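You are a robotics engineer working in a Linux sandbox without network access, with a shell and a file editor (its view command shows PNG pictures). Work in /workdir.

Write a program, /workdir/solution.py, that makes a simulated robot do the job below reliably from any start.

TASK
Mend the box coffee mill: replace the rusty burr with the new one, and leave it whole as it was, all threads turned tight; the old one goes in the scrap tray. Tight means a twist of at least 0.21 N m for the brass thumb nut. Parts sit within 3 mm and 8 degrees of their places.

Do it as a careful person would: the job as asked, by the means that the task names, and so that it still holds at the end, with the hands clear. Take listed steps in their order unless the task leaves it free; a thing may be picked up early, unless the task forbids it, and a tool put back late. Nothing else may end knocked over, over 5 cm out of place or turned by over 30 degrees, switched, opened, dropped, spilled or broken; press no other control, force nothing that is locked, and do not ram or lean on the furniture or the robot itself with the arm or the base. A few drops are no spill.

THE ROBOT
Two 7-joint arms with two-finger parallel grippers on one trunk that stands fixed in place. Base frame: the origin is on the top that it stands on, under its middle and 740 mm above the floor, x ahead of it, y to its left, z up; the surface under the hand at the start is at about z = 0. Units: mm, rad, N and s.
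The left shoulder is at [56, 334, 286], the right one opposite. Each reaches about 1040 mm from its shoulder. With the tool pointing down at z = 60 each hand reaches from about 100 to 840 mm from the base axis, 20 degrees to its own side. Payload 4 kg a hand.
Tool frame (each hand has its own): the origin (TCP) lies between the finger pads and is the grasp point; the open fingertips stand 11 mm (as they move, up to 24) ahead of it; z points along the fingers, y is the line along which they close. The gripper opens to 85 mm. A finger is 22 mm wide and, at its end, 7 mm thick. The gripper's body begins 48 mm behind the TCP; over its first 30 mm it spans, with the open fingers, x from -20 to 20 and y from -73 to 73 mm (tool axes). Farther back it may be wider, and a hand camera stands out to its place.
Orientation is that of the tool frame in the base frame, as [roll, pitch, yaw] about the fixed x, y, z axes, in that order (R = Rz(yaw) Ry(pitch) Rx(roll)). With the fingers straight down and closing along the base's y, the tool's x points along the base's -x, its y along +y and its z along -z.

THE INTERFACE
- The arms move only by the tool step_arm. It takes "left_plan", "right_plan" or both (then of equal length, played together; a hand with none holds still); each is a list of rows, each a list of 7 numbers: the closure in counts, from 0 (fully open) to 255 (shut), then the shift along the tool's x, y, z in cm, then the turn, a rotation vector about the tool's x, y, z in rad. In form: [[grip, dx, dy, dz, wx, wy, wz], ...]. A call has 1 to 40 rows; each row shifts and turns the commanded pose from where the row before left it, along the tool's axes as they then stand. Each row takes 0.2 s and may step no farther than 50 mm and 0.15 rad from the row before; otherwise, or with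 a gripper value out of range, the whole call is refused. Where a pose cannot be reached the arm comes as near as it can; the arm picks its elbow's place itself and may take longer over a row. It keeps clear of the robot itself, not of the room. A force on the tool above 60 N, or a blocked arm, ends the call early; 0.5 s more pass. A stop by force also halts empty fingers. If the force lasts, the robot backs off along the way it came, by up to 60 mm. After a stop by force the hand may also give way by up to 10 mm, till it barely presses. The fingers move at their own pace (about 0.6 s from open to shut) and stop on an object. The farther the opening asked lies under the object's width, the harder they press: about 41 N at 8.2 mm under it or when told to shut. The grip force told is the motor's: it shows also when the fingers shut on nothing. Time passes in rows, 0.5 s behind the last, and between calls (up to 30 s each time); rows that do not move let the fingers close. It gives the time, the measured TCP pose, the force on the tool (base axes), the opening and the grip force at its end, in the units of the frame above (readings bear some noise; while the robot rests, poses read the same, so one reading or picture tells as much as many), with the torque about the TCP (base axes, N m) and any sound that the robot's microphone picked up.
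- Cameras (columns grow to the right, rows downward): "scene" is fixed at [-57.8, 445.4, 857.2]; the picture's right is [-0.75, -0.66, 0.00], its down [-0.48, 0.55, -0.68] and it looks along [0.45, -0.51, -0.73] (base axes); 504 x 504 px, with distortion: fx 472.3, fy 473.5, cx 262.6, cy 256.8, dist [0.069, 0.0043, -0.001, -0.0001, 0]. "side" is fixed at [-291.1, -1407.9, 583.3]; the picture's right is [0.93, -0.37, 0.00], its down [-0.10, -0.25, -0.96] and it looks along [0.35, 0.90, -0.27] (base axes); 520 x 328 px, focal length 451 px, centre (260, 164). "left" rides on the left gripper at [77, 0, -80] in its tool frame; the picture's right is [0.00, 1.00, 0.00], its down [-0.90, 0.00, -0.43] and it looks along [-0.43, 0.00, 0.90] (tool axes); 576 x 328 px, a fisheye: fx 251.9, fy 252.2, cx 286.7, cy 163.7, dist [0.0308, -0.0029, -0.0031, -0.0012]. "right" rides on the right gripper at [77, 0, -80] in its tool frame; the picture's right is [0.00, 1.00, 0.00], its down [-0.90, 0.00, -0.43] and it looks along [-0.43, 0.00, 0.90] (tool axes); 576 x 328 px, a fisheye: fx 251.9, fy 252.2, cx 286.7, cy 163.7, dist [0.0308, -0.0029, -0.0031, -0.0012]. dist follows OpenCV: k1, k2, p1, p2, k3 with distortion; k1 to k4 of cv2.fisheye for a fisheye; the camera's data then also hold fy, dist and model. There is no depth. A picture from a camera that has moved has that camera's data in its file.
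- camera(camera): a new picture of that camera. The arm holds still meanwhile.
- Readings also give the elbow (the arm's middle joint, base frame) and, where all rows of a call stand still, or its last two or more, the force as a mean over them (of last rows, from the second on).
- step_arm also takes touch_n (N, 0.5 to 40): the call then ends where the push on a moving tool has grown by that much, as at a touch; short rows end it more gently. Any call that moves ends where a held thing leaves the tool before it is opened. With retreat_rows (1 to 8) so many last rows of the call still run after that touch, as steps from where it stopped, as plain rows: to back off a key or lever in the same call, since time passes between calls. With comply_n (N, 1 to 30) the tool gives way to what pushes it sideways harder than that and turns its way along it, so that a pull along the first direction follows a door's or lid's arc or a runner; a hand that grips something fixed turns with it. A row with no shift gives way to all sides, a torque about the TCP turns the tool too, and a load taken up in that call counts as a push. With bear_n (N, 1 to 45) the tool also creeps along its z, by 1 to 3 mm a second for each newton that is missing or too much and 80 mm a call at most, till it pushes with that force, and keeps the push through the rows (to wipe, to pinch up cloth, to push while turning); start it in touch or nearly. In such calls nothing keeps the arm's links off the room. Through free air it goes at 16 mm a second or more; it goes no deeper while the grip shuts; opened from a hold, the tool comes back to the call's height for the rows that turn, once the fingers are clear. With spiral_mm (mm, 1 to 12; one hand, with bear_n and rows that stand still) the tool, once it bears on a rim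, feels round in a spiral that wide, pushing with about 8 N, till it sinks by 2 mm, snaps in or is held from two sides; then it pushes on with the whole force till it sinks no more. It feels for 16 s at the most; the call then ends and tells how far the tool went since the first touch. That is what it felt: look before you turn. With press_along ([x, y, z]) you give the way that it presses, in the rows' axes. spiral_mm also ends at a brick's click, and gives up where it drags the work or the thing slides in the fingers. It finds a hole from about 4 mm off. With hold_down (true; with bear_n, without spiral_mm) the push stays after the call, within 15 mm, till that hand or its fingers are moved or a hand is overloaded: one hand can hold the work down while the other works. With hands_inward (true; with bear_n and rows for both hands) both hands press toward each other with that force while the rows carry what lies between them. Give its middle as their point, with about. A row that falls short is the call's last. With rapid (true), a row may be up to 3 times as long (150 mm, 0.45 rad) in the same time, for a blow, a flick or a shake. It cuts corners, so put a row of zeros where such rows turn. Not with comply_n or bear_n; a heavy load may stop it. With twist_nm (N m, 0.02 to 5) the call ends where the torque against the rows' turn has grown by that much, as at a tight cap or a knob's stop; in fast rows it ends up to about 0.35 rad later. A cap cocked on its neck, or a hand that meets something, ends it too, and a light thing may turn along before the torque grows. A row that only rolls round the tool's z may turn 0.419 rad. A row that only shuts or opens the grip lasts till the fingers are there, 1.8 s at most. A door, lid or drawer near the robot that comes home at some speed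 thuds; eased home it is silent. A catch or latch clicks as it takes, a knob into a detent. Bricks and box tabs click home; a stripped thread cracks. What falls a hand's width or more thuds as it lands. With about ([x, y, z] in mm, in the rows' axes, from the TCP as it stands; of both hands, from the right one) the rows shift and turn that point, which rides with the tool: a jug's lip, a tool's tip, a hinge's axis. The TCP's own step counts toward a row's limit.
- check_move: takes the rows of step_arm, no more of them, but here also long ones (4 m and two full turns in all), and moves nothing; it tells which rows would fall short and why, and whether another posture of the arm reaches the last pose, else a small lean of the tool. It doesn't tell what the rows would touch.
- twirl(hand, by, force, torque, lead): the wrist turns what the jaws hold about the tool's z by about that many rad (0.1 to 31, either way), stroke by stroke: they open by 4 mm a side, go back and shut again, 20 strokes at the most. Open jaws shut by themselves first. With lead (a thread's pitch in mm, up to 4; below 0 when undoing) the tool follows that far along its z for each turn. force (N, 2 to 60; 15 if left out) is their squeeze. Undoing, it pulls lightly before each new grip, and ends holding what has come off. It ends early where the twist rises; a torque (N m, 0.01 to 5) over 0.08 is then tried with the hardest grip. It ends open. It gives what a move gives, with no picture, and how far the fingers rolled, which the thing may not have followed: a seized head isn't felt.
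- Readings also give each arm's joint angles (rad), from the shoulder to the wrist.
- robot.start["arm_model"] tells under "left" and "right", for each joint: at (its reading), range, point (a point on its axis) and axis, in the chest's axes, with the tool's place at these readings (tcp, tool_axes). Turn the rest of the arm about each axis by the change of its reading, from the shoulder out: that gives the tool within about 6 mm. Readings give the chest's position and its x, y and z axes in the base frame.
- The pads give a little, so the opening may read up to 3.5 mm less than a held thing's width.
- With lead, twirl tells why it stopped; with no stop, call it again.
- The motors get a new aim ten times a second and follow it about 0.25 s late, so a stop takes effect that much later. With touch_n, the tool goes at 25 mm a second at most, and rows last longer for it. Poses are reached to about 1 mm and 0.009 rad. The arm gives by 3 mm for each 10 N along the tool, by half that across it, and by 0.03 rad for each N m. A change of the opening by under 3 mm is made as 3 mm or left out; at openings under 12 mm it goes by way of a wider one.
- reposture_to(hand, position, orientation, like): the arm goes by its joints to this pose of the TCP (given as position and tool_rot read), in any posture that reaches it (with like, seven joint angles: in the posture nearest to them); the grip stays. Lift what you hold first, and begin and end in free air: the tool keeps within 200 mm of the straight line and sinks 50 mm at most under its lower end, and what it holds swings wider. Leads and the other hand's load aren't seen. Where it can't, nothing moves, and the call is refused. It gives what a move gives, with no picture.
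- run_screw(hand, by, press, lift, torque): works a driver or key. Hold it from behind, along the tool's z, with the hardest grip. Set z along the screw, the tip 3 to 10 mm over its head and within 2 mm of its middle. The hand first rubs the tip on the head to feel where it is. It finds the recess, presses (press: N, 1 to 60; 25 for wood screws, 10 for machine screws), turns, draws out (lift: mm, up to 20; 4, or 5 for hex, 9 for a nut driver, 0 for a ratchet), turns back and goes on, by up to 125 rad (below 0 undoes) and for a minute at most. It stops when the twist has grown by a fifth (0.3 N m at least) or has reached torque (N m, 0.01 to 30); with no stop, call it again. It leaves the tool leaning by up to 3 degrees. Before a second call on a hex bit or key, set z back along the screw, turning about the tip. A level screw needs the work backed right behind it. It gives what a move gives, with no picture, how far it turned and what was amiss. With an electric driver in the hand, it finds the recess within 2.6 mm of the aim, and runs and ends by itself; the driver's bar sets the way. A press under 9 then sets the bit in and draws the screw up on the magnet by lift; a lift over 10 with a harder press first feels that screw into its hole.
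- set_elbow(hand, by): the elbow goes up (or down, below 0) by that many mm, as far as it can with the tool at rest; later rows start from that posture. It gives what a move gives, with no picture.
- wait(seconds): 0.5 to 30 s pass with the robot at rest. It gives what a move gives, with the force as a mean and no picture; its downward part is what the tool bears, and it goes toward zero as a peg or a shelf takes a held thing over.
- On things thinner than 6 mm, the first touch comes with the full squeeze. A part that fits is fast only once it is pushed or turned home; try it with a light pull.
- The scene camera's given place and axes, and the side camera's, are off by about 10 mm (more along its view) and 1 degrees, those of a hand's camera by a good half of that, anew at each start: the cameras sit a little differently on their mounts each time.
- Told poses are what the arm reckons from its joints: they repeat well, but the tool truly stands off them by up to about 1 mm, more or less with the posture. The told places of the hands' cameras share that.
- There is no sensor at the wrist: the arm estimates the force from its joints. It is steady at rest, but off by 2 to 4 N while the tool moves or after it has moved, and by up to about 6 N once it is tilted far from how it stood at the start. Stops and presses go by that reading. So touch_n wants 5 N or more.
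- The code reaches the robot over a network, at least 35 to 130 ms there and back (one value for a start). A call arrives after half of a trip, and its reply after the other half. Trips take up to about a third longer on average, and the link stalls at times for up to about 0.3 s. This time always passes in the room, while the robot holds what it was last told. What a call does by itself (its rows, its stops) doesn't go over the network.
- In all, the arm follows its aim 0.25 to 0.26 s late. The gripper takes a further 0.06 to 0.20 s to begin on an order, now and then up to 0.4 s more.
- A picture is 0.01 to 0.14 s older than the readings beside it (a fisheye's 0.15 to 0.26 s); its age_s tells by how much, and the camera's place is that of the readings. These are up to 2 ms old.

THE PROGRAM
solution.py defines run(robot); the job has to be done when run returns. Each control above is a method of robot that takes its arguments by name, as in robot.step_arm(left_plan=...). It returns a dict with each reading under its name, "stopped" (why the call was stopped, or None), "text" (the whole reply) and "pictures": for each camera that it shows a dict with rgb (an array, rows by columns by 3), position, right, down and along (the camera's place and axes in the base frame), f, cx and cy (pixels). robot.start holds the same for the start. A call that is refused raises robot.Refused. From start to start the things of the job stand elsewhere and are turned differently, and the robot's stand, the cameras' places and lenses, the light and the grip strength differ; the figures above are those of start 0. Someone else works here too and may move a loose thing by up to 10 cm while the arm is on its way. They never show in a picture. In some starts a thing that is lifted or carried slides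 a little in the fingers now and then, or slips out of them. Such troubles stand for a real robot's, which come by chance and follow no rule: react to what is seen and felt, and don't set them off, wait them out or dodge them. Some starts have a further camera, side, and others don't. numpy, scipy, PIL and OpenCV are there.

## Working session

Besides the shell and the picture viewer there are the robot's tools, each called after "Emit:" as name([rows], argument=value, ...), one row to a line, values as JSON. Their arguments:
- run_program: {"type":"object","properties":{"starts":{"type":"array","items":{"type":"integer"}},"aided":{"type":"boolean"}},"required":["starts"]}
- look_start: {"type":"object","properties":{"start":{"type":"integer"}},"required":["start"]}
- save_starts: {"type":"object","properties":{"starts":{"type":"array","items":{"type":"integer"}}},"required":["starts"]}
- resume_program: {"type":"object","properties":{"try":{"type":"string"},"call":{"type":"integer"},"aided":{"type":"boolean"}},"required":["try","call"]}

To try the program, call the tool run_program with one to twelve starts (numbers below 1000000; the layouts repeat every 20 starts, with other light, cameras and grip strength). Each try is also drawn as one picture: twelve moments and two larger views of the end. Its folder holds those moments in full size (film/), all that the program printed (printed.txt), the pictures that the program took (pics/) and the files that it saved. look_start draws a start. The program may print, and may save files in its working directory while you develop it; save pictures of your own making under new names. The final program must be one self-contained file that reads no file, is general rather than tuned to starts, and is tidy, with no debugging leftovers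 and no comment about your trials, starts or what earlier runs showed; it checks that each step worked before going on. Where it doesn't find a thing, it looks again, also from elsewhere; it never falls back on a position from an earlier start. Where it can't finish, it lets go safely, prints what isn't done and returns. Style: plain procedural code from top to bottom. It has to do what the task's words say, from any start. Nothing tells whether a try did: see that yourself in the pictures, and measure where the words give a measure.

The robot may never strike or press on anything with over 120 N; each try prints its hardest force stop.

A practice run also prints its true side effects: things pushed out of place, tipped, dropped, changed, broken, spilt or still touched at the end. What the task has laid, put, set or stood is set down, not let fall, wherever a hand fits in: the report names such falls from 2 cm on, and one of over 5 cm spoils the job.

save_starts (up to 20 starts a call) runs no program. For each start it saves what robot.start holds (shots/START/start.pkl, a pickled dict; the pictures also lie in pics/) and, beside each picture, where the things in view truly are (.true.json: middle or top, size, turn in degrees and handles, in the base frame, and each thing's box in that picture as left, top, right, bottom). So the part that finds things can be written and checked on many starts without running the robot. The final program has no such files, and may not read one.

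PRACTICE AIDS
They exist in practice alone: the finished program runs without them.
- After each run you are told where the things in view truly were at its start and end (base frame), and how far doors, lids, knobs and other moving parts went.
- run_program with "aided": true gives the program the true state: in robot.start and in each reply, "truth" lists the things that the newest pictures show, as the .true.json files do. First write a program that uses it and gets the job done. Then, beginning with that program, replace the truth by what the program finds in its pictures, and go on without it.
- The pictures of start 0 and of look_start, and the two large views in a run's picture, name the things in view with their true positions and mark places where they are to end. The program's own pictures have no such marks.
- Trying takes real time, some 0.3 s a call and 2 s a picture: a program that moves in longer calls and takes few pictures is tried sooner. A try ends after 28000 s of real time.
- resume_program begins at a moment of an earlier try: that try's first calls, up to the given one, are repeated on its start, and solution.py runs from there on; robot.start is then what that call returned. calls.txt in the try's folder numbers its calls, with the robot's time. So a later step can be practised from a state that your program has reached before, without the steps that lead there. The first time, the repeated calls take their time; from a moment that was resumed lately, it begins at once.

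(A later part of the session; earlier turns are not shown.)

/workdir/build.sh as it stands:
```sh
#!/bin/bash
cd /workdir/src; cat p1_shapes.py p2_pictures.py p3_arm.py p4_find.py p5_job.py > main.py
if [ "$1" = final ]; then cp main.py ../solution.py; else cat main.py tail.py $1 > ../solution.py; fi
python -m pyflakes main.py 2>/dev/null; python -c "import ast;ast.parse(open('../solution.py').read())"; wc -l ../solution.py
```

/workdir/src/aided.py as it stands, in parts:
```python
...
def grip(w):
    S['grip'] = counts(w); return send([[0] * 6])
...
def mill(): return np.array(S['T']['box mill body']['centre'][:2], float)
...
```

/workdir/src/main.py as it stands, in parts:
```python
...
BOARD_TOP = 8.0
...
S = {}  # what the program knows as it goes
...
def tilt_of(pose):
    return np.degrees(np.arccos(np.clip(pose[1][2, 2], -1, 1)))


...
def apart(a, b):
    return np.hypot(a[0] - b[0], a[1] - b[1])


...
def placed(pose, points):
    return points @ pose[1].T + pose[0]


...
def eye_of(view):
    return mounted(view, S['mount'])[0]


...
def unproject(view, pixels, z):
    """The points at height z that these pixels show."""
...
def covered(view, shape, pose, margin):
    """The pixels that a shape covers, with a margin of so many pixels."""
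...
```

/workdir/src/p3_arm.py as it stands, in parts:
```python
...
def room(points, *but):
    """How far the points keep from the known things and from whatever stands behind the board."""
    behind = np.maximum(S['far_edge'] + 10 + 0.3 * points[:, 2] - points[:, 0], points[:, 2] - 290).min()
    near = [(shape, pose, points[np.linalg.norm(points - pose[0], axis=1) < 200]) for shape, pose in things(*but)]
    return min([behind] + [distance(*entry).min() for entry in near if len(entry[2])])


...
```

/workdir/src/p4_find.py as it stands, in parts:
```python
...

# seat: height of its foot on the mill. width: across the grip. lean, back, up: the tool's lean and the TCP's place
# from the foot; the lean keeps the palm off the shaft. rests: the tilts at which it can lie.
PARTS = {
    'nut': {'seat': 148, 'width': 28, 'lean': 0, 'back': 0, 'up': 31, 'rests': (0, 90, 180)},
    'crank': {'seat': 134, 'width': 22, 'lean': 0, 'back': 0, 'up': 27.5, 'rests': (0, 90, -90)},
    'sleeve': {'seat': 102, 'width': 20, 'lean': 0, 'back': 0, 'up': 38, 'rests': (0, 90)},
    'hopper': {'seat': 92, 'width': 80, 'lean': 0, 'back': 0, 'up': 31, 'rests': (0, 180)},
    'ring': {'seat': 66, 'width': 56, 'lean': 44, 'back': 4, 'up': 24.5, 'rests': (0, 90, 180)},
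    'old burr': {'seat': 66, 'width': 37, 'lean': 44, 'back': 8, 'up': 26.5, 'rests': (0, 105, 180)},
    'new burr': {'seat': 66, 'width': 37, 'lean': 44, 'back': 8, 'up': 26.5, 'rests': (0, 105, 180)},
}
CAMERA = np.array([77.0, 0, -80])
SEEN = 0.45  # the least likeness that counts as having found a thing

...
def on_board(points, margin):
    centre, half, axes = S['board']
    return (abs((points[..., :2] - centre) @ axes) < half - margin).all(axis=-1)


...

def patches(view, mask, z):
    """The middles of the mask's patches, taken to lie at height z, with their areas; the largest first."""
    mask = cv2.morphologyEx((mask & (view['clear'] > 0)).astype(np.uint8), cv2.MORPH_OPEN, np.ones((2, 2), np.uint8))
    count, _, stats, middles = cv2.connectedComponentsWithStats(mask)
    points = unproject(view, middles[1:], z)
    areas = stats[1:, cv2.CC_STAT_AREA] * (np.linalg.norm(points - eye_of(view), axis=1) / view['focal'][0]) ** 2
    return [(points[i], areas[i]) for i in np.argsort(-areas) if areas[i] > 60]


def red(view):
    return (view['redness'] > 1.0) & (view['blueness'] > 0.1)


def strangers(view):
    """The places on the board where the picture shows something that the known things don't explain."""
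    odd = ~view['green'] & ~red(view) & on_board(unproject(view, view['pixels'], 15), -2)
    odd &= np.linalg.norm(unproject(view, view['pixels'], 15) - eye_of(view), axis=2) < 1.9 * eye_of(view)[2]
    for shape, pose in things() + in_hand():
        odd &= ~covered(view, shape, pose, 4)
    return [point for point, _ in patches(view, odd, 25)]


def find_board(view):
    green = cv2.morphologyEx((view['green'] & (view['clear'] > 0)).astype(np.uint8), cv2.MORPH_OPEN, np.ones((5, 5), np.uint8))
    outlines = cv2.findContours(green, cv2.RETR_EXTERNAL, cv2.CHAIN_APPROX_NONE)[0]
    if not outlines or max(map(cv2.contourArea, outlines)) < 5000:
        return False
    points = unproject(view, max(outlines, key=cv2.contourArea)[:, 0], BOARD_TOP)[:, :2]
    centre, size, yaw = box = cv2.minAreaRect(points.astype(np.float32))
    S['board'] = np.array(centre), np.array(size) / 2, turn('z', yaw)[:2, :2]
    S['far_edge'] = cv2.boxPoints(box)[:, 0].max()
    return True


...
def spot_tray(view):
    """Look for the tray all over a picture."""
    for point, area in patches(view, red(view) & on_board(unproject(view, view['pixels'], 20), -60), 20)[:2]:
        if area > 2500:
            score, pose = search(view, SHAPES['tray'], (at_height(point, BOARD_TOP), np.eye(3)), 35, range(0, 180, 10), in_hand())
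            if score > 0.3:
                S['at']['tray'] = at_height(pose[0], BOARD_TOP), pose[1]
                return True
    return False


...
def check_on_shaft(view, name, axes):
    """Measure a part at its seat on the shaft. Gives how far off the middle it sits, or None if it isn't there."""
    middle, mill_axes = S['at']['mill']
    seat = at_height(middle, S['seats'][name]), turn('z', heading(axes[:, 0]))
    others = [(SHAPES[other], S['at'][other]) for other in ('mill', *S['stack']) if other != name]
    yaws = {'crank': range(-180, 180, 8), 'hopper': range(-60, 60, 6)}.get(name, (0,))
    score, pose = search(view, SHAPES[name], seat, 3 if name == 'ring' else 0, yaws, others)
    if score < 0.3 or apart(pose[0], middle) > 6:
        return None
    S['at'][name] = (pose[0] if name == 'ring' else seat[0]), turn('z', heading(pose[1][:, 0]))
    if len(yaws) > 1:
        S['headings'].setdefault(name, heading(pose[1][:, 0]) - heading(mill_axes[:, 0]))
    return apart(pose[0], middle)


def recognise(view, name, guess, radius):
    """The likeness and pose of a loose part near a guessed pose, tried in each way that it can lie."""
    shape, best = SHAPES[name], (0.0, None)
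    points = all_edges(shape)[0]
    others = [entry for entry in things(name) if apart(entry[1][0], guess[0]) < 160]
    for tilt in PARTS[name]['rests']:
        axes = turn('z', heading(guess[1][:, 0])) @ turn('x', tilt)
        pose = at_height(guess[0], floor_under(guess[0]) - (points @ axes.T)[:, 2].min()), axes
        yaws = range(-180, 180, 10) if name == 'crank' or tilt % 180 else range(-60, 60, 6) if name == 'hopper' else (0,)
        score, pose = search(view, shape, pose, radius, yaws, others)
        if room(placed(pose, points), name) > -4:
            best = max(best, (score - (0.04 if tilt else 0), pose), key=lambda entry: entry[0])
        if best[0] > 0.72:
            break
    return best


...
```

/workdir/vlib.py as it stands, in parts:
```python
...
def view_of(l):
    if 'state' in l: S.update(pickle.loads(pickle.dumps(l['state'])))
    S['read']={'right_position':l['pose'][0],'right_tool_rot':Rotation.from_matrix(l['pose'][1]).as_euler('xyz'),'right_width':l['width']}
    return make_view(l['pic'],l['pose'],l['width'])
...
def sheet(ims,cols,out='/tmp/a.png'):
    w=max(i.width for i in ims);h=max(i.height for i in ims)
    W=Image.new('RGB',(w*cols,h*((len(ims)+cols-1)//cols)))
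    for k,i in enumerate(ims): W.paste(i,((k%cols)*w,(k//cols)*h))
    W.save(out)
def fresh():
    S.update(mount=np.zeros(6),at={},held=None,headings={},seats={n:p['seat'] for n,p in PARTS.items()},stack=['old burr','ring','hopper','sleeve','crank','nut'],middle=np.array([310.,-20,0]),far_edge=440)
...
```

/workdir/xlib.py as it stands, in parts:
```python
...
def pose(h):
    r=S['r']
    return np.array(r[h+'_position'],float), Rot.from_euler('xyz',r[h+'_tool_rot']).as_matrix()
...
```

```bash
cd /workdir && cat src/p5_job.py src/tail.py
```

```text
# ---------------------------------------------------------------- taking and putting parts

OVER_BOARD = 58.0  # a foot at this height clears whatever lies on the board
OVER_SHAFT = SHAFT_TOP + 16


def foot_offset(name):
    """Where a part's foot is in the tool frame when it is held as meant."""
    part = PARTS[name]
    return tool_axes(0, part['lean']).T @ [-part['back'], 0, -part['up']]


def wide(width):
    return min(width + 16, 85)


def take_hold(name):
    (position, axes), pose = tool_pose(), S['at'].pop(name)
    S.update(held=name, held_width=S['read']['right_width'], grasp=(axes.T @ (pose[0] - position), axes.T @ pose[1]))
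    if name in S['stack']:
        S['stack'].remove(name)


def seize(name, width):
    """Shut the fingers on a part. Tells whether they stopped at its width."""
    if abs(set_opening(width - 9) - width) > 3:
        set_opening(wide(width))
        return False
    take_hold(name)
    return True


def let_go():
    S['at'][S['held']], S['held'] = held_pose(), None
    set_opening(wide(S['held_width']))


def check_grasp(view):
    """Measure how the held part sits in the fingers. Tells whether it is upright and where it was gripped."""
    shape, (position, axes), before = SHAPES[S['held']], tool_pose(), held_pose()
    sideways = axes[:, 1]
    freedom = [[*0.7 * sideways, 0, 0, 0], [*1.5 * np.cross(sideways, UP), 0, 0, 0], [0, 0, 1.5, 0, 0, 0],
               [0, 0, 0, *1.5 * sideways], [0, 0, 0, 0, 0, 3]]
    fits = [refine([view], shape, (before[0] - drop * UP, before[1]), freedom, reaches=(5, 4, 3, 2, 1.5)) for drop in (0, 4, 8)]
    scores = [likeness(view, shape, fit) - 0.04 * i for i, fit in enumerate(fits)]
    if max(scores) < 0.3:
        return False
    pose = fits[np.argmax(scores)]
    S['grasp'] = axes.T @ (pose[0] - position), axes.T @ pose[1]
    return tilt_of(pose) < 6 and apart(pose[0], before[0]) < 6


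def carry(point, yaw, lean):
    travel(*tool_at(point, yaw, lean, S['grasp'][0]))


def lower(point, force):
    """Bring the held part's foot down to a point till it touches. Gives how far above the point it stopped."""
    for _ in range(3):
        before = held_pose()[0][2]
        straight(tool_at(point - 7 * UP, S['yaw'], S['lean'], S['grasp'][0])[0], 5, touch_n=force)
        height = held_pose()[0][2]
        if height < point[2] + 2 or height > before - 1:
            break
    return height - point[2]


def free_spot(wanted, lean, avoid):
    """A place on the board and a yaw of the hand with room for the held part, as near as may be."""
    name, near, hand = S['held'], held_pose()[0], hand_points(wide(S['held_width']))
    outline = placed(S['grasp'], all_edges(SHAPES[name], spacing=8)[0])
    points = np.array([[x, y, BOARD_TOP] for x in np.arange(120, 700, 15) for y in np.arange(-400, 450, 15)])
    points = points[on_board(points, 30 + PARTS[name]['width'] / 2)]
    points = sorted(points, key=lambda point: apart(point, near) + 0.3 * point[1])
    for margin in (29, 18, 6):
        for point in points:
            if room(point[None] + 10 * UP) < min(margin + 10, 29) or any(apart(point, other) < 50 for other in avoid):
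                continue
            for yaw in hand_yaws(point, wanted, 30)[:12 if lean > 50 or margin < 29 else 2]:
                axes = tool_axes(yaw, lean)
                position = at_height(point - axes @ S['grasp'][0], BOARD_TOP - (outline @ axes.T)[:, 2].min())
                part = placed((position, axes), outline)
                if (all(reachable(position + rise * UP, yaw, lean) for rise in (0, 170)) and on_board(part, 25).all()
                        and room(part) > margin and room(placed((position, axes), hand)) > margin / 2):
                    return position, yaw
    raise Stuck(f'there is no room to put the {name} down')


def put_down(wanted, lean):
    """Set the held part on a free spot of the board with the tool at about this yaw and this lean, and lift the hand off."""
    avoid = []
    for _ in range(4):
        position, yaw = free_spot(wanted, lean, avoid)
        foot = held_pose((position, tool_axes(yaw, lean)))[0]
        travel(position + (OVER_BOARD - BOARD_TOP) * UP, yaw, lean)
        if lower(foot, 6) < 10:
            let_go()
            straight(S['aim'][0] + (OVER_BOARD - BOARD_TOP) * UP, 30)
            return
        avoid.append(foot)
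        straight(position + (OVER_BOARD - BOARD_TOP) * UP, 15)
    raise Stuck(f"something is in the way wherever the {S['held']} is put down")


def tip_up(name):
    """Take a part that lies on its side or head across its axis, and set it down a quarter turn nearer to upright."""
    foot, axes = S['at'][name]
    on_side = tilt_of(S['at'][name]) < 135
    grip, width = ([63.7, 0, 22], 20) if name == 'crank' else ([0, 0, 16 if on_side else 8], PARTS[name]['width'])
    point, offset = foot + axes @ grip, (fingertip(width) - 6.5) * UP
    if not on_side:
        yaws = hand_yaws(point, -90)
    else:
        yaws = hand_yaws(point, wrap(heading(axes[:, 2]) + 270) - 90, 180)
    yaws.sort(key=lambda yaw: on_side and name != 'sleeve' and tool_axes(yaw, 0)[:, 0] @ axes[:, 2] < 0)
    yaw = best_yaw(point, yaws, -10, offset, wide(width), name)
    S['opening'] = wide(width)
    travel(*tool_at(at_height(point, OVER_BOARD + 10), yaw, -10, offset))
    straight(tool_at(point, yaw, -10, offset)[0], 5, touch_n=8)
    if not seize(name, width):
        straight(S['aim'][0] + 50 * UP, 30)
        return
    straight(S['aim'][0] + 50 * UP, 15)
    if on_side and name != 'sleeve' and tool_pose()[1][:, 0] @ axes[:, 2] < 0:
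        put_down(S['yaw'] + (120 if S['yaw'] < -110 else -120), -10)
    else:
        put_down(S['yaw'], 70)


def approach(name):
    """Hover over a part, ready to take it, and look. Tells whether it stands upright just below the hand."""
    part, offset, foot = PARTS[name], foot_offset(name), S['at'][name][0]
    if tilt_of(S['at'][name]) > 30:
        view = look_down_on(foot, 190)
    else:
        if name == 'crank':
            spin = heading(S['at']['mill'][1][:, 0]) + S['headings'][name] - heading(S['at'][name][1][:, 0])
            yaws = sorted(hand_yaws(foot, heading(S['at'][name][1][:, 0]), 180), key=lambda yaw: abs(wrap(yaw + spin + 110)))
        else:
            yaws = hand_yaws(foot, -90)
        yaw = best_yaw(foot, yaws, part['lean'], offset, wide(part['width']), name)
        height = OVER_BOARD if name not in S['stack'] else max(OVER_SHAFT - 10, foot[2] + 30)
        S['opening'] = wide(part['width'])
        travel(*tool_at(at_height(foot, height), yaw, part['lean'], offset))
        view = look()
    before = S['at'][name]
    if name in S['stack']:
        if not check_mill(view):
            return False
        if check_on_shaft(view, name, before[1]) is None:
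            hunt(name)
            return False
    else:
        score, pose = recognise(view, name, before, 25)
        if score < SEEN:
            hunt(name)
            return False
        S['at'][name] = pose
        if tilt_of(pose) > 30:
            tip_up(name)
            return False
    swing = abs(wrap(heading(S['at'][name][1][:, 0]) - heading(before[1][:, 0]))) if name == 'crank' else 0
    return tilt_of(before) < 30 and apart(S['at'][name][0], foot) < 8 and swing < 10


def pick_up(name):
    """Take a part from the shaft or the board and lift it clear."""
    part = PARTS[name]
    for _ in range(12):
        if not approach(name):
            continue
        foot, hover, on_shaft = S['at'][name][0], S['aim'][0], name in S['stack']
        foot = at_height(foot, S['seats'][name] if on_shaft else floor_under(foot))
        yaw = S['yaw'] + (wrap(heading(S['at'][name][1][:, 0]) - S['yaw'], 180) if name == 'crank' else 0)
        position = tool_at(foot, yaw, part['lean'], foot_offset(name))[0]
        move((at_height(position, hover[2]), yaw, part['lean'], 20))
        for _ in range(3):
            if straight(position, 5, touch_n=10) or tool_pose()[0][2] < position[2] + 2:
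                break
        if tool_pose()[0][2] < position[2] + 3 and seize(name, part['width']):
            if on_shaft:
                draw_off()
            else:
                straight(at_height(S['aim'][0], hover[2]), 12)
            return
        straight(at_height(S['aim'][0], hover[2]), 20)
    raise Stuck(f'the {name} could not be taken')


def draw_off():
    """Slide the held part up the shaft, stopping if it binds, so that the mill isn't dragged along."""
    for _ in range(5):
        if straight(S['aim'][0] + (OVER_SHAFT - held_pose(S['aim'])[0][2]) * UP, 5, touch_n=12):
            return
    raise Stuck(f"the {S['held']} binds on the shaft")


def set_aside(name, wanted=None):
    put_down(S['yaw'] if wanted is None else wanted, PARTS[name]['lean'])
    score, pose = recognise(look(), name, S['at'][name], 12)
    if score > SEEN:
        S['at'][name] = pose
    else:
        hunt(name)
    return name not in S['stack']


def scrap(name):
    """Set the held part down in the middle of the tray."""
    lean = PARTS[name]['lean']
    for _ in range(4):
        middle = at_height(S['at']['tray'][0], TRAY_FLOOR)
        carry(at_height(middle, OVER_BOARD), best_yaw(middle, hand_yaws(middle, -90), lean, S['grasp'][0], wide(S['held_width'])), lean)
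        score, pose = search(look(), SHAPES['tray'], S['at']['tray'], 15, (0,), in_hand())
        if score < 0.3:
            seek(spot_tray, 'tray')
            continue
        S['at']['tray'] = at_height(pose[0], BOARD_TOP), pose[1]
        if apart(pose[0], middle) < 6 and lower(middle, 6) < 10:
            let_go()
            straight(S['aim'][0] + (OVER_BOARD - BOARD_TOP) * UP, 30)
            score, pose = recognise(look(), name, S['at'][name], 15)
            return score > 0.3 and in_tray(pose[0], 10)
    raise Stuck(f'the {name} could not be set down in the tray')


def line_up(name, yaw):
    """Bring the held part over the shaft and look at both. Tells whether the part sits well in the fingers."""
    for _ in range(4):
        carry(at_height(S['at']['mill'][0], OVER_SHAFT), yaw, PARTS[name]['lean'])
        view = look()
        if not check_grasp(view):
            return False
        if check_mill(view):
            return True
    raise Stuck('the mill does not stay in its place')


def spin_needed(name):
    """How far the hand has to turn to give the crank or the hopper the heading that it had on the mill."""
    if name not in S['headings']:
        return 0.0
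    return wrap(heading(S['at']['mill'][1][:, 0]) + S['headings'][name] - heading(held_pose()[1][:, 0]))


def slide_on(name):
    """Lower the held part over the shaft onto its seat, let go and check how it sits."""
    lean, seat = PARTS[name]['lean'], at_height(S['at']['mill'][0], PARTS[name]['seat'])
    if name in S['headings']:
        wanted = wrap(S['yaw'] + spin_needed(name) + 110) - 110
        yaws = hand_yaws(seat, wanted, 120 if name == 'hopper' else 360)
    else:
        yaws = hand_yaws(seat, -90)
    if not yaws:
        set_aside(name, 10)
        return False
    if not check_grasp(look()) or not line_up(name, best_yaw(seat, yaws, lean, S['grasp'][0], wide(S['held_width']))):
        set_aside(name)
        return False
    seat = at_height(S['at']['mill'][0], PARTS[name]['seat'])
    yaw = S['yaw'] + np.clip(wrap(spin_needed(name), 120), -15, 15)
    move((*tool_at(at_height(seat, SHAFT_TOP + 8), yaw, lean, S['grasp'][0]), 10))
    for force in (8, 10, 14):
        short = lower(seat, force)
        if short < 3.5:
            break
        if short + seat[2] > SHAFT_TOP - 8:
            send([STILL] * 2, bear_n=8, spiral_mm=5, press_along=list(map(float, S['aim'][1].T @ -UP)))
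            seat = at_height(held_pose()[0], seat[2])
    else:
        draw_off()
        set_aside(name)
        return False
    let_go()
    S['stack'].append(name)
    straight(S['aim'][0] + (OVER_SHAFT + 2 - seat[2]) * UP, 30)
    view = look()
    off_middle = check_on_shaft(view, name, S['at'][name][1]) if check_mill(view) else None
    return off_middle is not None and (name != 'ring' or off_middle < 2)


def bring(name, put):
    """Take a part and put it somewhere, again if it slips out or doesn't end up right."""
    for _ in range(8):
        try:
            if S['held'] != name:
                pick_up(name)
            if put(name):
                return
        except Slipped:
            print(f'The {name} slipped out of the fingers.')
            straight(at_height(S['aim'][0], 215 if apart(S['aim'][0], S['at']['mill'][0]) < 120 else S['aim'][0][2] + 30), 20)
            hunt(name)
    raise Stuck(f'the {name} could not be brought to its place')


# ---------------------------------------------------------------- the thumb nut

PITCH = 1.2
STROKE = 5.6  # rad
TIGHT = 0.31  # N m; well over the 0.21 asked for, as the readings scatter


def at_nut(height, yaw):
    return tool_at(at_height(S['at']['mill'][0], height), yaw, 0, foot_offset('nut'))


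def grip_nut():
    if abs(set_opening(PARTS['nut']['width'] - 9) - PARTS['nut']['width']) > 3:
        raise Stuck('the nut is not between the fingers')


def new_grip(height, yaw):
    """Ease off, open, roll back to the start of a stroke and grip the nut again at this height."""
    move((*at_nut(height, S['yaw']), 10), touch_n=30)
    set_opening(PARTS['nut']['width'] + 10)
    roll(np.radians(S['yaw'] - yaw))
    trim_aim()
    move((*at_nut(height, yaw), 10))
    grip_nut()


def bear(depth):
    """Aim deeper by so many mm, or higher below 0. Gives how far the hand rose."""
    before = tool_pose()[0][2]
    send([[0, 0, depth / 10, 0, 0, 0]])
    return tool_pose()[0][2] - before


def unscrew_nut():
    """Turn the nut off stroke by stroke under a light pull, and end holding it."""
    S['first_yaw'] = S['yaw'] - np.degrees(S['read']['right_joint angles'][6] + 2.6)
    S['opening'], height = wide(PARTS['nut']['width']), PARTS['nut']['seat']
    for _ in range(4):
        travel(*at_nut(OVER_SHAFT + 4, S['first_yaw']))
        if check_mill(look()):
            break
    move((*at_nut(height, S['first_yaw']), 5), touch_n=10)
    grip_nut()
    for stroke in range(14):
        before = tool_pose()[0][2]
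        bear(-3.5)
        roll(-STROKE)
        height += PITCH * STROKE / (2 * np.pi)
        if tool_pose()[0][2] > before + 2.4 and bear(-3) > 1.5:
            S['strokes'], S['seats']['nut'] = stroke, height
            S['at']['nut'] = tool_pose()[0] - PARTS['nut']['up'] * UP, np.eye(3)
            take_hold('nut')
            return
        new_grip(height, S['first_yaw'])
    raise Stuck('the nut does not come off')


def start_nut(name):
    """Set the held nut on the shaft and turn it by a stroke. Tells whether its thread has taken."""
    last_yaw = S['first_yaw'] + np.degrees(STROKE)
    if not check_grasp(look()) or not line_up(name, -90):
        set_aside(name)
        return False
    roll(np.radians(S['yaw'] - last_yaw))
    middle = S['at']['mill'][0]
    move((*tool_at(at_height(middle, SHAFT_TOP + 5), last_yaw, 0, S['grasp'][0]), 10))
    if lower(at_height(middle, S['seats'][name]), 6) > 3:
        send([STILL] * 2, bear_n=8, spiral_mm=4)
    bear(2.2)
    roll(STROKE, twist_nm=0.7)
    if bear(S['aim'][0][2] - tool_pose()[0][2] - 3.5) > 1.5:
        draw_off()
        roll(np.radians(S['yaw'] + 90))
        return False
    S['at'][name], S['held'] = held_pose(), None
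    S['stack'].append(name)
    return True


def tighten_nut():
    """Run the nut down as many strokes as it surely took, then go on in small steps till the twist is enough."""
    last_yaw, twists = S['first_yaw'] + np.degrees(STROKE), [0.0] * 5
    for stroke in range(1, S['strokes'] + 4):
        height = max(S['seats']['nut'] - stroke * PITCH * STROKE / (2 * np.pi), PARTS['nut']['seat'])
        new_grip(height, last_yaw)
        if stroke < S['strokes'] and roll(STROKE, twist_nm=0.6):
            continue
        bear(4)  # bearing down keeps the mill from turning along
        while S['yaw'] > S['first_yaw'] + 15:
            roll(0.2 if max(twists[-2:]) < 0.13 else 0.08)
            twists.append(S['read']['right_torque'][2])
            if min(twists[-2:]) > TIGHT or np.mean(twists[-5:]) > TIGHT - 0.04:
                print(f'The nut takes a twist of {np.mean(twists[-2:]):.2f} N m.')
                S['seats']['nut'] = PARTS['nut']['seat']
                set_opening(wide(PARTS['nut']['width']))
                straight(at_height(S['aim'][0], 225), 20)
                return
    raise Stuck('the nut does not get tight')


# ---------------------------------------------------------------- the job

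def final_check():
    """Look the mill and the tray over, and name what is not as it should be."""
    travel(at_height(S['at']['mill'][0], 225), -90, 0)
    view = look()
    check_mill(view)
    amiss = [name for name in ('nut', 'crank', 'hopper') if check_on_shaft(view, name, S['at'][name][1]) is None]
    view = look_down_on(S['at']['tray'][0], 260, -90)
    if not spot_tray(view):
        seek(spot_tray, 'tray')
        view = look_down_on(S['at']['tray'][0], 260, -90)
    score, pose = recognise(view, 'old burr', S['at']['tray'], 35)
    if score < 0.3 or not in_tray(pose[0]):
        amiss.append('old burr')
    if amiss:
        raise Stuck('not seen in place at the end: ' + ', '.join(amiss))


def withdraw():
    """Put down whatever is still held, open the hand and lift it clear."""
    try:
        if S['held']:
            put_down(S['yaw'], S['lean'])
    except (Stuck, Slipped, S['robot'].Refused):
        if S['held']:
            straight(S['aim'][0] - 200 * UP, 5, touch_n=6)
    S['held'] = None
    set_opening(wide(S['read']['right_width']))
    straight(at_height(S['aim'][0], max(S['aim'][0][2], 260)), 25)


def run(robot):
    S.update(robot=robot, read=robot.start, mount=np.zeros(6), at={}, held=None, opening=85, fixes=0, headings={},
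             seats={name: part['seat'] for name, part in PARTS.items()},
             stack=['old burr', 'ring', 'hopper', 'sleeve', 'crank', 'nut'], middle=np.array([310.0, -20, 0]), far_edge=440)
    S['aim'] = tool_pose()
    S.update(yaw=wrap(heading(S['aim'][1][:, 1]) - 90), lean=0.0)
    step = 'finding the things'
    try:
        park_left_arm()
        survey()
        step = 'taking the mill apart'
        unscrew_nut()
        for name in ('nut', 'crank', 'sleeve', 'hopper', 'ring'):
            bring(name, set_aside)
        step = 'scrapping the old burr'
        bring('old burr', scrap)
        step = 'putting the mill together with the new burr'
        for name in ('new burr', 'ring', 'hopper', 'sleeve', 'crank'):
            bring(name, slide_on)
        step = 'tightening the nut'
        bring('nut', start_nut)
        tighten_nut()
        step = 'the last look'
        final_check()
        print('The mill is mended and the old burr lies in the scrap tray.')
    except (Stuck, Slipped, robot.Refused) as trouble:
        print(f'Not done, from {step} on: {trouble}')
    withdraw()


# ================= DEBUG TAIL =================
import pickle, time, traceback, functools
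np.set_printoptions(precision=1, suppress=True, linewidth=200)
TRUE={'mill':'box mill body','tray':'scrap tray','old burr':'rusty burr','new burr':'new burr','ring':'grinding ring','hopper':'brass hopper','sleeve':'spacer sleeve','crank':'crank handle','nut':'brass thumb nut'}
LOG=[]; TEXT=[]; T={}; STACK=[]; T0=time.time()
def note(*a, loud=False):
    line='[%.0f|%d] '%(S['read']['clock'],len(LOG)-1)+' '.join(str(np.round(x,2)) if isinstance(x,(float,np.floating)) else str(x) for x in a); TEXT.append(line)
    if loud: print(line[:200])
def true_foot(n):
    t=T.get(TRUE[n])
    if t is None: return None
    c=np.array(t['centre'],float); c[2]-=t['size'][2]/2
    if n=='crank': c-=14*turn('z',t['yaw'])[:,0]
    return c
def err(n,pose):
    t=T.get(TRUE[n])
    if t is None or pose is None: return '' if pose is None else '%s tilt %.0f h %.0f'%(pose[0],tilt_of(pose),heading(pose[1][:,0]))
    return 'err %s tilt %.0f/%.0f h %.0f/%.0f'%(pose[0]-true_foot(n),tilt_of(pose),t['tilt'],heading(pose[1][:,0]),t['yaw'])
def look():
    r=S['robot'].camera(camera='right'); pic=r['pictures']['right']
    now={t['name']:t for t in r.get('truth') or []}; T.update(now)
    LOG.append(dict(tag='/'.join(STACK[-2:]),cam='right',pic=pic,pose=tool_pose(),width=S['read']['right_width'],truth=now,clock=S['read']['clock'],
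        state=pickle.loads(pickle.dumps({k:v for k,v in S.items() if k not in('robot','read')}))))
    return make_view(pic,tool_pose(),S['read']['right_width'])
def traced(name,after=None,loud=False):
    f=globals()[name]
    @functools.wraps(f)
    def g(*a,**k):
        label=name+' '+' '.join(x for x in a if isinstance(x,str)); STACK.append(label) if after is None else None
        if after is None: note('>',label,loud=loud)
        try: r=f(*a,**k)
        finally:
            if after is None: STACK.pop()
        if after: note(label,*after(r,*a))
        elif r is not None: note('<',label,r)
        return r
    globals()[name]=g
for n in ('survey','unscrew_nut','approach','pick_up','set_aside','scrap','slide_on','line_up','start_nut','tighten_nut','final_check'): traced(n)
for n in ('hunt','tip_up','seek'): traced(n,loud=True)
traced('recognise',lambda r,v,n,*a:(r[0],err(n,r[1])))
traced('check_mill',lambda r,v:(r,likeness(v,stack_shape(),S['at']['mill'],in_hand()),err('mill',S['at']['mill'])))
traced('check_on_shaft',lambda r,v,n,*a:(r,likeness(v,SHAPES[n],S['at'][n],things(n)) if n in S['at'] else '',err(n,S['at'].get(n))))
traced('check_grasp',lambda r,v:(r,likeness(v,SHAPES[S['held']],held_pose()),'off',tool_pose()[1]@(S['grasp'][0]-foot_offset(S['held'])),err(S['held'],held_pose())))
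traced('calibrate',lambda r,v:(r,S['mount'][:3],np.degrees(S['mount'][3:])*10,err('mill',S['at']['mill'])))
traced('spot_tray',lambda r,v:(r,err('tray',S['at'].get('tray'))))
traced('strangers',lambda r,v:(np.array(r)[:6,:2].round().tolist() if r else [],))
traced('lower',lambda r,p,f:(r,S['read']['right_contact_force'],'xy',(held_pose()[0]-p)[:2]))
traced('seize',lambda r,n,w:(r,S['read']['right_width'],S['read']['right_finger_force'],S['read']['right_contact_force'],'yaw',round(S['yaw'])))
traced('bear',lambda r,d:(d,r,S['read']['right_contact_force']))
traced('roll',lambda r,a:(a,r,'z',tool_pose()[0][2]-31,S['read']['right_contact_force'],S['read']['right_torque'],S['read']['right_joint angles'][6]))
traced('free_spot',lambda r,*a:(r[0],r[1]))
_send=send
def send(rows,**k):
    try: return _send(rows,**k)
    finally:
        r=S['read']; notes=[l for l in r['text'].split('\n') if not l.startswith(('left','right_','chest','clock','right joints')) and 'changed by as much' not in l]
        if notes: note('NOTE',notes,r['right_position'],r['right_width'],r['right_contact_force'],loud='torque grew' not in str(notes))
_run=run
def run(robot):
    T.update({t['name']:t for t in robot.start.get('truth') or []})
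    try: _run(robot)
    except Exception: traceback.print_exc(); TEXT.append(traceback.format_exc())
    finally:
        note('end real %.0f'%(time.time()-T0),loud=True)
        pickle.dump(LOG,open('log.pkl','wb')); open('trace.txt','w').write('\n'.join(TEXT)+'\n')
```

```bash
cd /workdir && cat vlib.py t4.py dump.py && ls runs && nproc && free -g
```

```text
import pickle,sys,glob,time
exec(open('/workdir/src/main.py').read())
np.set_printoptions(precision=2,suppress=True,linewidth=200)
from PIL import Image, ImageDraw
TRUE={'mill':'box mill body','tray':'scrap tray','old burr':'rusty burr','new burr':'new burr','ring':'grinding ring','hopper':'brass hopper','sleeve':'spacer sleeve','crank':'crank handle','nut':'brass thumb nut'}
def true_poses(T):
    out={}
    for n,t in TRUE.items():
        if t not in T or T[t]['tilt']>10: continue
        t=T[t]; c=np.array(t['centre'],float); c[2]-=t['size'][2]/2; R=turn('z',t['yaw'])
        if n=='crank': c-=14*R[:,0]
        if n=='hopper': R=turn('z',t['yaw']-90)
        out[n]=(c,R)
    return out
def view_of(l):
    if 'state' in l: S.update(pickle.loads(pickle.dumps(l['state'])))
    S['read']={'right_position':l['pose'][0],'right_tool_rot':Rotation.from_matrix(l['pose'][1]).as_euler('xyz'),'right_width':l['width']}
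    return make_view(l['pic'],l['pose'],l['width'])
def overlay(l,view,poses,scale=3,box=None,mask=False,text=None):
    rgb=l['pic']['rgb'].copy()
    if mask: rgb[view['clear']<0.5]//=2; rgb[view['clear']<0.5,2]+=60
    im=Image.fromarray(rgb); im=im.resize((int(im.width*scale),int(im.height*scale)),Image.BICUBIC); d=ImageDraw.Draw(im)
    for n,p in poses.items():
        pts,_=visible_edges(SHAPES[n],p,eye_of(view),[(SHAPES[k],q) for k,q in poses.items() if k!=n])
        for u,v in (project(view,pts@p[1].T+p[0])+0.5)*scale-0.5: d.rectangle([u-0.5,v-0.5,u+0.6,v+0.6] if scale>2 else [u,v,u,v],fill=(255,0,255))
    if box: im=im.crop([b*scale for b in box])
    if text: ImageDraw.Draw(im).text((2,2),text,fill=(255,255,0))
    return im
def sheet(ims,cols,out='/tmp/a.png'):
    w=max(i.width for i in ims);h=max(i.height for i in ims)
    W=Image.new('RGB',(w*cols,h*((len(ims)+cols-1)//cols)))
    for k,i in enumerate(ims): W.paste(i,((k%cols)*w,(k//cols)*h))
    W.save(out)
def fresh():
    S.update(mount=np.zeros(6),at={},held=None,headings={},seats={n:p['seat'] for n,p in PARTS.items()},stack=['old burr','ring','hopper','sleeve','crank','nut'],middle=np.array([310.,-20,0]),far_edge=440)
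fresh()
exec(open('vlib.py').read())
MM=pickle.load(open('/tmp/mm.pkl','rb'))
for f in ['runs/015_start1']+sorted(glob.glob('runs/016_*')):
    L=pickle.load(open(f+'/log.pkl','rb')); fresh(); l=L[0]; v=view_of(l); P=true_poses(l['truth']); t=time.time()
    print(f,find_board(v),round(S['far_edge']-P['mill'][0][0]),spot_mill(v),S['at']['mill'][0]-P['mill'][0],spot_tray(v),S['at']['tray'][0]-P['tray'][0],round(wrap(heading(S['at']['tray'][1][:,0])-heading(P['tray'][1][:,0]),180)),round(likeness(v,SHAPES['tray'],S['at']['tray']),2),end=' ')
    check_on_shaft(v,'crank',np.eye(3)); st=strangers(v); print(S['headings'],[(p[:2]-P['new burr'][0][:2],round(recognise(v,'new burr',(p,np.eye(3)),15)[0],2)) for p in st],'%.1fs'%(time.time()-t))
    for l in L[1:]:
        if l['cam']=='right' and l['tag'].startswith('lost2'):
            n=l['tag'][6:]; v=view_of(l); S['at'].pop(n,0); t=l['truth'].get(TRUE[n])
            print('   ',l['tag'],t and (t['centre'],t['tilt']),[(p[:2].round(),round(r[0],2),round(tilt_of(r[1])) if r[1] else None) for p in strangers(v)[:4] for r in [recognise(v,n,(p,np.eye(3)),35)]])
# positives and negatives on the shaft
for k in (1,7):
    L=pickle.load(open(f'runs/015_start{k}/log.pkl','rb')); fresh(); S['mount']=MM[k]
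    for l in L:
        if l['cam']!='right' or not l['tag'].startswith(('fetch','seated','end')): continue
        P=true_poses(l['truth'])
        if 'mill' not in P or apart(l['pose'][0],P['mill'][0])>15: continue
        v=view_of(l); on=[q for q in PARTS if q in P and apart(P[q][0],P['mill'][0])<5]
        order=['new burr','ring','hopper','sleeve','crank','nut']; top=on[0]; nxt=(order[order.index(top.replace('old','new'))+1:]+[None])[0]
        out=[]
        for n in (top,nxt):
            if n is None: continue
            oth=[(SHAPES[q],P[q]) for q in ['mill']+on if q!=n]
            sc,p=search(v,SHAPES[n],(at_height(P['mill'][0],PARTS[n]['seat']),turn('z',17)),3 if n=='ring' else 0,{'crank':range(-180,180,8),'hopper':range(-60,60,6)}.get(n,(0,)),oth)
            out.append('%s %.2f %.1f h%.0f'%(n,sc,apart(p[0],P['mill'][0]),heading(p[1][:,0])))
        print(l['tag'].ljust(16),' | NEG '.join(out))
import pickle,sys,numpy as np
from PIL import Image, ImageDraw
# dump.py log out cols scale idx...
L=pickle.load(open(sys.argv[1],'rb')); out=sys.argv[2]; cols=int(sys.argv[3]); sc=float(sys.argv[4])
idx=[int(i) for i in sys.argv[5:]] or range(len(L))
ims=[]
for i in idx:
    im=Image.fromarray(L[i]['pic']['rgb']); im=im.resize((int(im.width*sc),int(im.height*sc)),Image.BICUBIC)
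    ImageDraw.Draw(im).text((3,3),'%d %s'%(i,L[i]['tag']),fill=(255,0,255)); ims.append(im)
w=max(i.width for i in ims);h=max(i.height for i in ims)
W=Image.new('RGB',(w*cols,h*((len(ims)+cols-1)//cols)))
for k,i in enumerate(ims): W.paste(i,((k%cols)*w,(k//cols)*h))
W.save(out)
002_start0
003_start0
004_start0
005_start0
006_start0
007_start0
008_start0
009_start0
010_start0
011_start0
012_start0
013_start0
014_start0
015_start1
015_start7
016_start2
016_start3
016_start4
016_start5
016_start6
016_start7
2
               total        used        free      shared  buff/cache   available
Mem:               3           0           3           0           0           3
Swap:              0           0           0
```

View /workdir/start0/pics/000_scene.png

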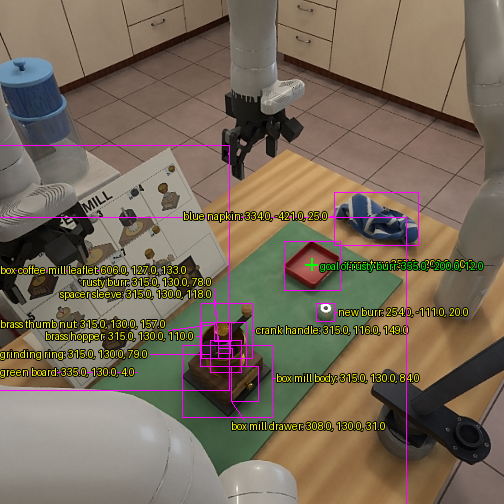

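```bash
cd /workdir && python - <<'E'
import re
p='src/p4_find.py'; s=open(p).read()
old=s[s.index("# seat: height of its foot"):s.index("CAMERA = ")]
new='''# seat: height of its foot on the mill. width: across the grip. lean, back, up: the tool's lean and the TCP's place
# from the foot; the lean keeps the palm off the shaft. rests: the tilts at which it can lie. seen: the least likeness
# that shows it on the shaft.
PARTS = {
    'nut': dict(seat=148, width=28, lean=0, back=0, up=31, rests=(0, 90, 180), seen=0.4),
    'crank': dict(seat=134, width=22, lean=0, back=0, up=27.5, rests=(0, 90, -90), seen=0.4),
    'sleeve': dict(seat=102, width=20, lean=0, back=0, up=38, rests=(0, 90), seen=0.45),
    'hopper': dict(seat=92, width=80, lean=0, back=0, up=31, rests=(0, 180), seen=0.5),
    'ring': dict(seat=66, width=56, lean=44, back=4, up=24.5, rests=(0, 90, 180), seen=0.62),
    'old burr': dict(seat=66, width=37, lean=44, back=8, up=26.5, rests=(0, 105, 180), seen=0.28),
    'new burr': dict(seat=66, width=37, lean=44, back=8, up=26.5, rests=(0, 105, 180), seen=0.28),
}
'''
s=s.replace(old,new)
s=s.replace("if score < 0.3 or apart(pose[0], middle) > 6:","if score < PARTS[name]['seen'] or apart(pose[0], middle) > 6:")
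s=s.replace('''    mask = cv2.morphologyEx((mask & (view['clear'] > 0)).astype(np.uint8), cv2.MORPH_OPEN, np.ones((2, 2), np.uint8))
    count, _, stats, middles = cv2.connectedComponentsWithStats(mask)
''','''    _, _, stats, middles = cv2.connectedComponentsWithStats(opened(view, mask, 3))
''')
s=s.replace('''def patches(view, mask, z):''','''def opened(view, mask, size):
    """The clear part of a mask, without specks and slivers under so many pixels."""
    return cv2.morphologyEx((mask & (view['clear'] > 0)).astype(np.uint8), cv2.MORPH_OPEN, np.ones((size, size), np.uint8))


def patches(view, mask, z):''')
s=s.replace('''    green = cv2.morphologyEx((view['green'] & (view['clear'] > 0)).astype(np.uint8), cv2.MORPH_OPEN, np.ones((5, 5), np.uint8))
    outlines = cv2.findContours(green, cv2.RETR_EXTERNAL, cv2.CHAIN_APPROX_NONE)[0]
''','''    outlines = cv2.findContours(opened(view, view['green'], 5), cv2.RETR_EXTERNAL, cv2.CHAIN_APPROX_NONE)[0]
''')
s=s.replace('''    odd = ~view['green'] & ~red(view) & on_board(unproject(view, view['pixels'], 15), -2)
    odd &= np.linalg.norm(unproject(view, view['pixels'], 15) - eye_of(view), axis=2) < 1.9 * eye_of(view)[2]
''','''    ground = unproject(view, view['pixels'], BOARD_TOP)
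    odd = ~view['green'] & ~red(view) & on_board(ground, 6)
    odd &= np.linalg.norm(ground - eye_of(view), axis=2) < 1.9 * eye_of(view)[2]
''')
s=s.replace('''def recognise(view, name, guess, radius):''','''def stands_out(view, shape, pose, others):
    """Whether a shape covers mostly other colours than the board's and the tray's, and has mostly those around it."""
    body, floor, clear = covered(view, shape, pose, 0), view['green'] | red(view), view['clear'] > 0
    rim = covered(view, shape, pose, 6) & ~covered(view, shape, pose, 3)
    for other in others:
        rim &= ~covered(view, *other, 0)
    return (~floor)[body & clear].sum() > 0.5 * (body & clear).sum() and floor[rim & clear].sum() >= 0.4 * (rim & clear).sum()


def recognise(view, name, guess, radius):''')
s=s.replace("if room(placed(pose, points), name) > -4:","if room(placed(pose, points), name) > -4 and stands_out(view, shape, pose, others):")
s=s.replace("    if score > 0.3:\n        S['at']['new burr'] = pose","    if score > 0.3 and tilt_of(pose) < 30:\n        S['at']['new burr'] = pose")
open(p,'w').write(s)
E
./build.sh && ls /tmp/mm.pkl && OMP_NUM_THREADS=1 python t4.py 2>&1 | head -40
```

```text
1312 ../solution.py
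/tmp/mm.pkl
runs/015_start1 True 183 True [ 0.51 -2.78  0.  ] True [ 1.33 -6.88  0.  ] 0 0.75 {'crank': np.float64(-179.19913190644112)} [(array([ 70.98, -86.51]), np.float64(0.32)), (array([-0.11, -5.83]), 0.0)] 3.9s
runs/016_start2 True 182 True [2.4  0.75 0.  ] True [2.67 1.59 0.  ] -2 0.77 {'crank': np.float64(-180.15682110470794)} [(array([1.58, 1.34]), 0.0)] 3.6s
runs/016_start3 True 185 True [ 0.55 -6.63  0.  ] True [-2.36 -3.7   0.  ] -1 0.75 {} [(array([-1.53, -3.8 ]), np.float64(0.35)), (array([ 54.29, 252.3 ]), np.float64(0.61))] 4.7s
    lost2 new burr ([197.0, 48.0, 20.0], 0) [(array([220., -74.]), 0.0, None), (array([427., 438.]), 0.0, None), (array([307., -41.]), np.float64(0.66), 105), (array([283., 295.]), np.float64(0.55), 105)]
    lost2 new burr ([228.0, 67.0, 20.0], 0) [(array([338., -17.]), np.float64(0.66), 105), (array([229., -73.]), np.float64(0.61), 105), (array([259., 280.]), np.float64(0.42), 0), (array([220.,  69.]), 0.0, None)]
    lost2 new burr ([210.0, 58.0, 20.0], 0) [(array([222., -70.]), 0.0, None), (array([307., -52.]), np.float64(0.66), 105), (array([158., -92.]), np.float64(0.4), 180), (array([280., 293.]), np.float64(0.53), 105)]
runs/016_start4 True 171 True [-3.58 -0.07  0.  ] True [-5.29  6.48  0.  ] 0 0.76 {'crank': np.float64(-179.44766692329392)} [(array([-3.83,  3.5 ]), np.float64(0.33))] 3.7s
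    lost2 new burr ([211.0, 96.0, 20.0], 0) [(array([235., -28.]), np.float64(0.63), 105), (array([212., 105.]), 0.0, None)]
runs/016_start5 True 179 True [-5.49  0.51  0.  ] True [-9.47 -7.3   0.  ] 1 0.77 {'crank': np.float64(-89.91637636395622)} [(array([  71.05, -112.03]), np.float64(0.26)), (array([-8.99, -5.48]), np.float64(0.34))] 3.6s
    lost2 new burr ([255.0, -85.0, 20.0], 0) [(array([ 330., -182.]), np.float64(0.21), 0), (array([250., -85.]), 0.0, None)]
    lost2 new burr ([242.0, -91.0, 20.0], 0) [(array([ 330., -183.]), np.float64(0.2), 0), (array([237., -91.]), 0.0, None)]
runs/016_start6 True 178 True [-2.05 -1.71  0.  ] True [-2.49 -4.61  0.  ] 0 0.74 {'crank': np.float64(-89.51944857870198)} [(array([ 67.09, -78.98]), 0.0), (array([-2.8, -4.2]), np.float64(0.34))] 4.2s
runs/016_start7 True 180 True [-0.5   3.17  0.  ] True [-2.03  2.01  0.  ] 2 0.75 {'crank': np.float64(-179.72883863113984)} [(array([ 66.39, -23.27]), np.float64(0.38)), (array([-1.63, -1.58]), np.float64(0.33))] 4.6s
fetch crank      crank 0.70 0.2 h-90 | NEG nut 0.00 0.0 h17
fetch sleeve     sleeve 0.81 0.4 h17 | NEG crank 0.12 1.1 h-122
fetch hopper     hopper 0.85 0.6 h59 | NEG sleeve 0.17 1.2 h17
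fetch ring       ring 0.98 1.0 h18 | NEG hopper 0.31 0.5 h11
fetch old burr   old burr 0.74 0.3 h17 | NEG ring 0.49 5.2 h17
seated new burr  new burr 0.49 1.1 h17 | NEG ring 0.48 4.5 h17
seated ring      ring 0.93 1.4 h13 | NEG hopper 0.32 1.3 h-37
seated hopper    hopper 0.85 0.7 h60 | NEG sleeve 0.24 1.6 h17
seated sleeve    sleeve 0.79 0.8 h17 | NEG crank 0.19 1.4 h-122
seated crank     crank 0.73 0.5 h-90 | NEG nut 0.12 1.4 h17
end              nut 0.80 2.1 h17
fetch crank      crank 0.71 1.2 h-89 | NEG nut 0.01 2.5 h17
fetch sleeve     sleeve 0.80 1.6 h17 | NEG crank 0.18 0.4 h-124
fetch hopper     hopper 0.83 1.2 h61 | NEG sleeve 0.21 0.8 h17
fetch ring       ring 0.97 0.3 h17 | NEG hopper 0.29 1.0 h22
fetch old burr   old burr 0.73 0.7 h17 | NEG ring 0.47 4.3 h17
seated new burr  new burr 0.40 1.2 h16 | NEG ring 0.40 0.5 h26
seated ring      ring 0.91 1.0 h20 | NEG hopper 0.29 1.6 h71
seated hopper    hopper 0.82 0.9 h68 | NEG sleeve 0.21 0.2 h17
seated sleeve    sleeve 0.75 0.9 h17 | NEG crank 0.18 0.6 h-120
```

```bash
cd /workdir && cat > t5.py <<'E'
exec(open('vlib.py').read())
ims=[]
for f,idx in (('runs/016_start2',[0]),('runs/016_start3',[0,-1]),('runs/016_start4',[-1])):
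    L=pickle.load(open(f+'/log.pkl','rb'))
    for i in idx:
        fresh(); l=L[i] if i==0 else [l for l in L if l['tag'].startswith('lost2')][0]
        v=view_of(l); rgb=l['pic']['rgb'].copy(); m=np.zeros_like(rgb); m[v['green']]=(0,160,0); m[red(v)]=(200,0,0); m[v['clear']==0]=(0,0,120)
        ims+= [Image.fromarray(rgb).resize((864,492)),Image.fromarray(m).resize((864,492))]
sheet(ims,2)
E
OMP_NUM_THREADS=1 python t5.py
```

```text
(no output)
```

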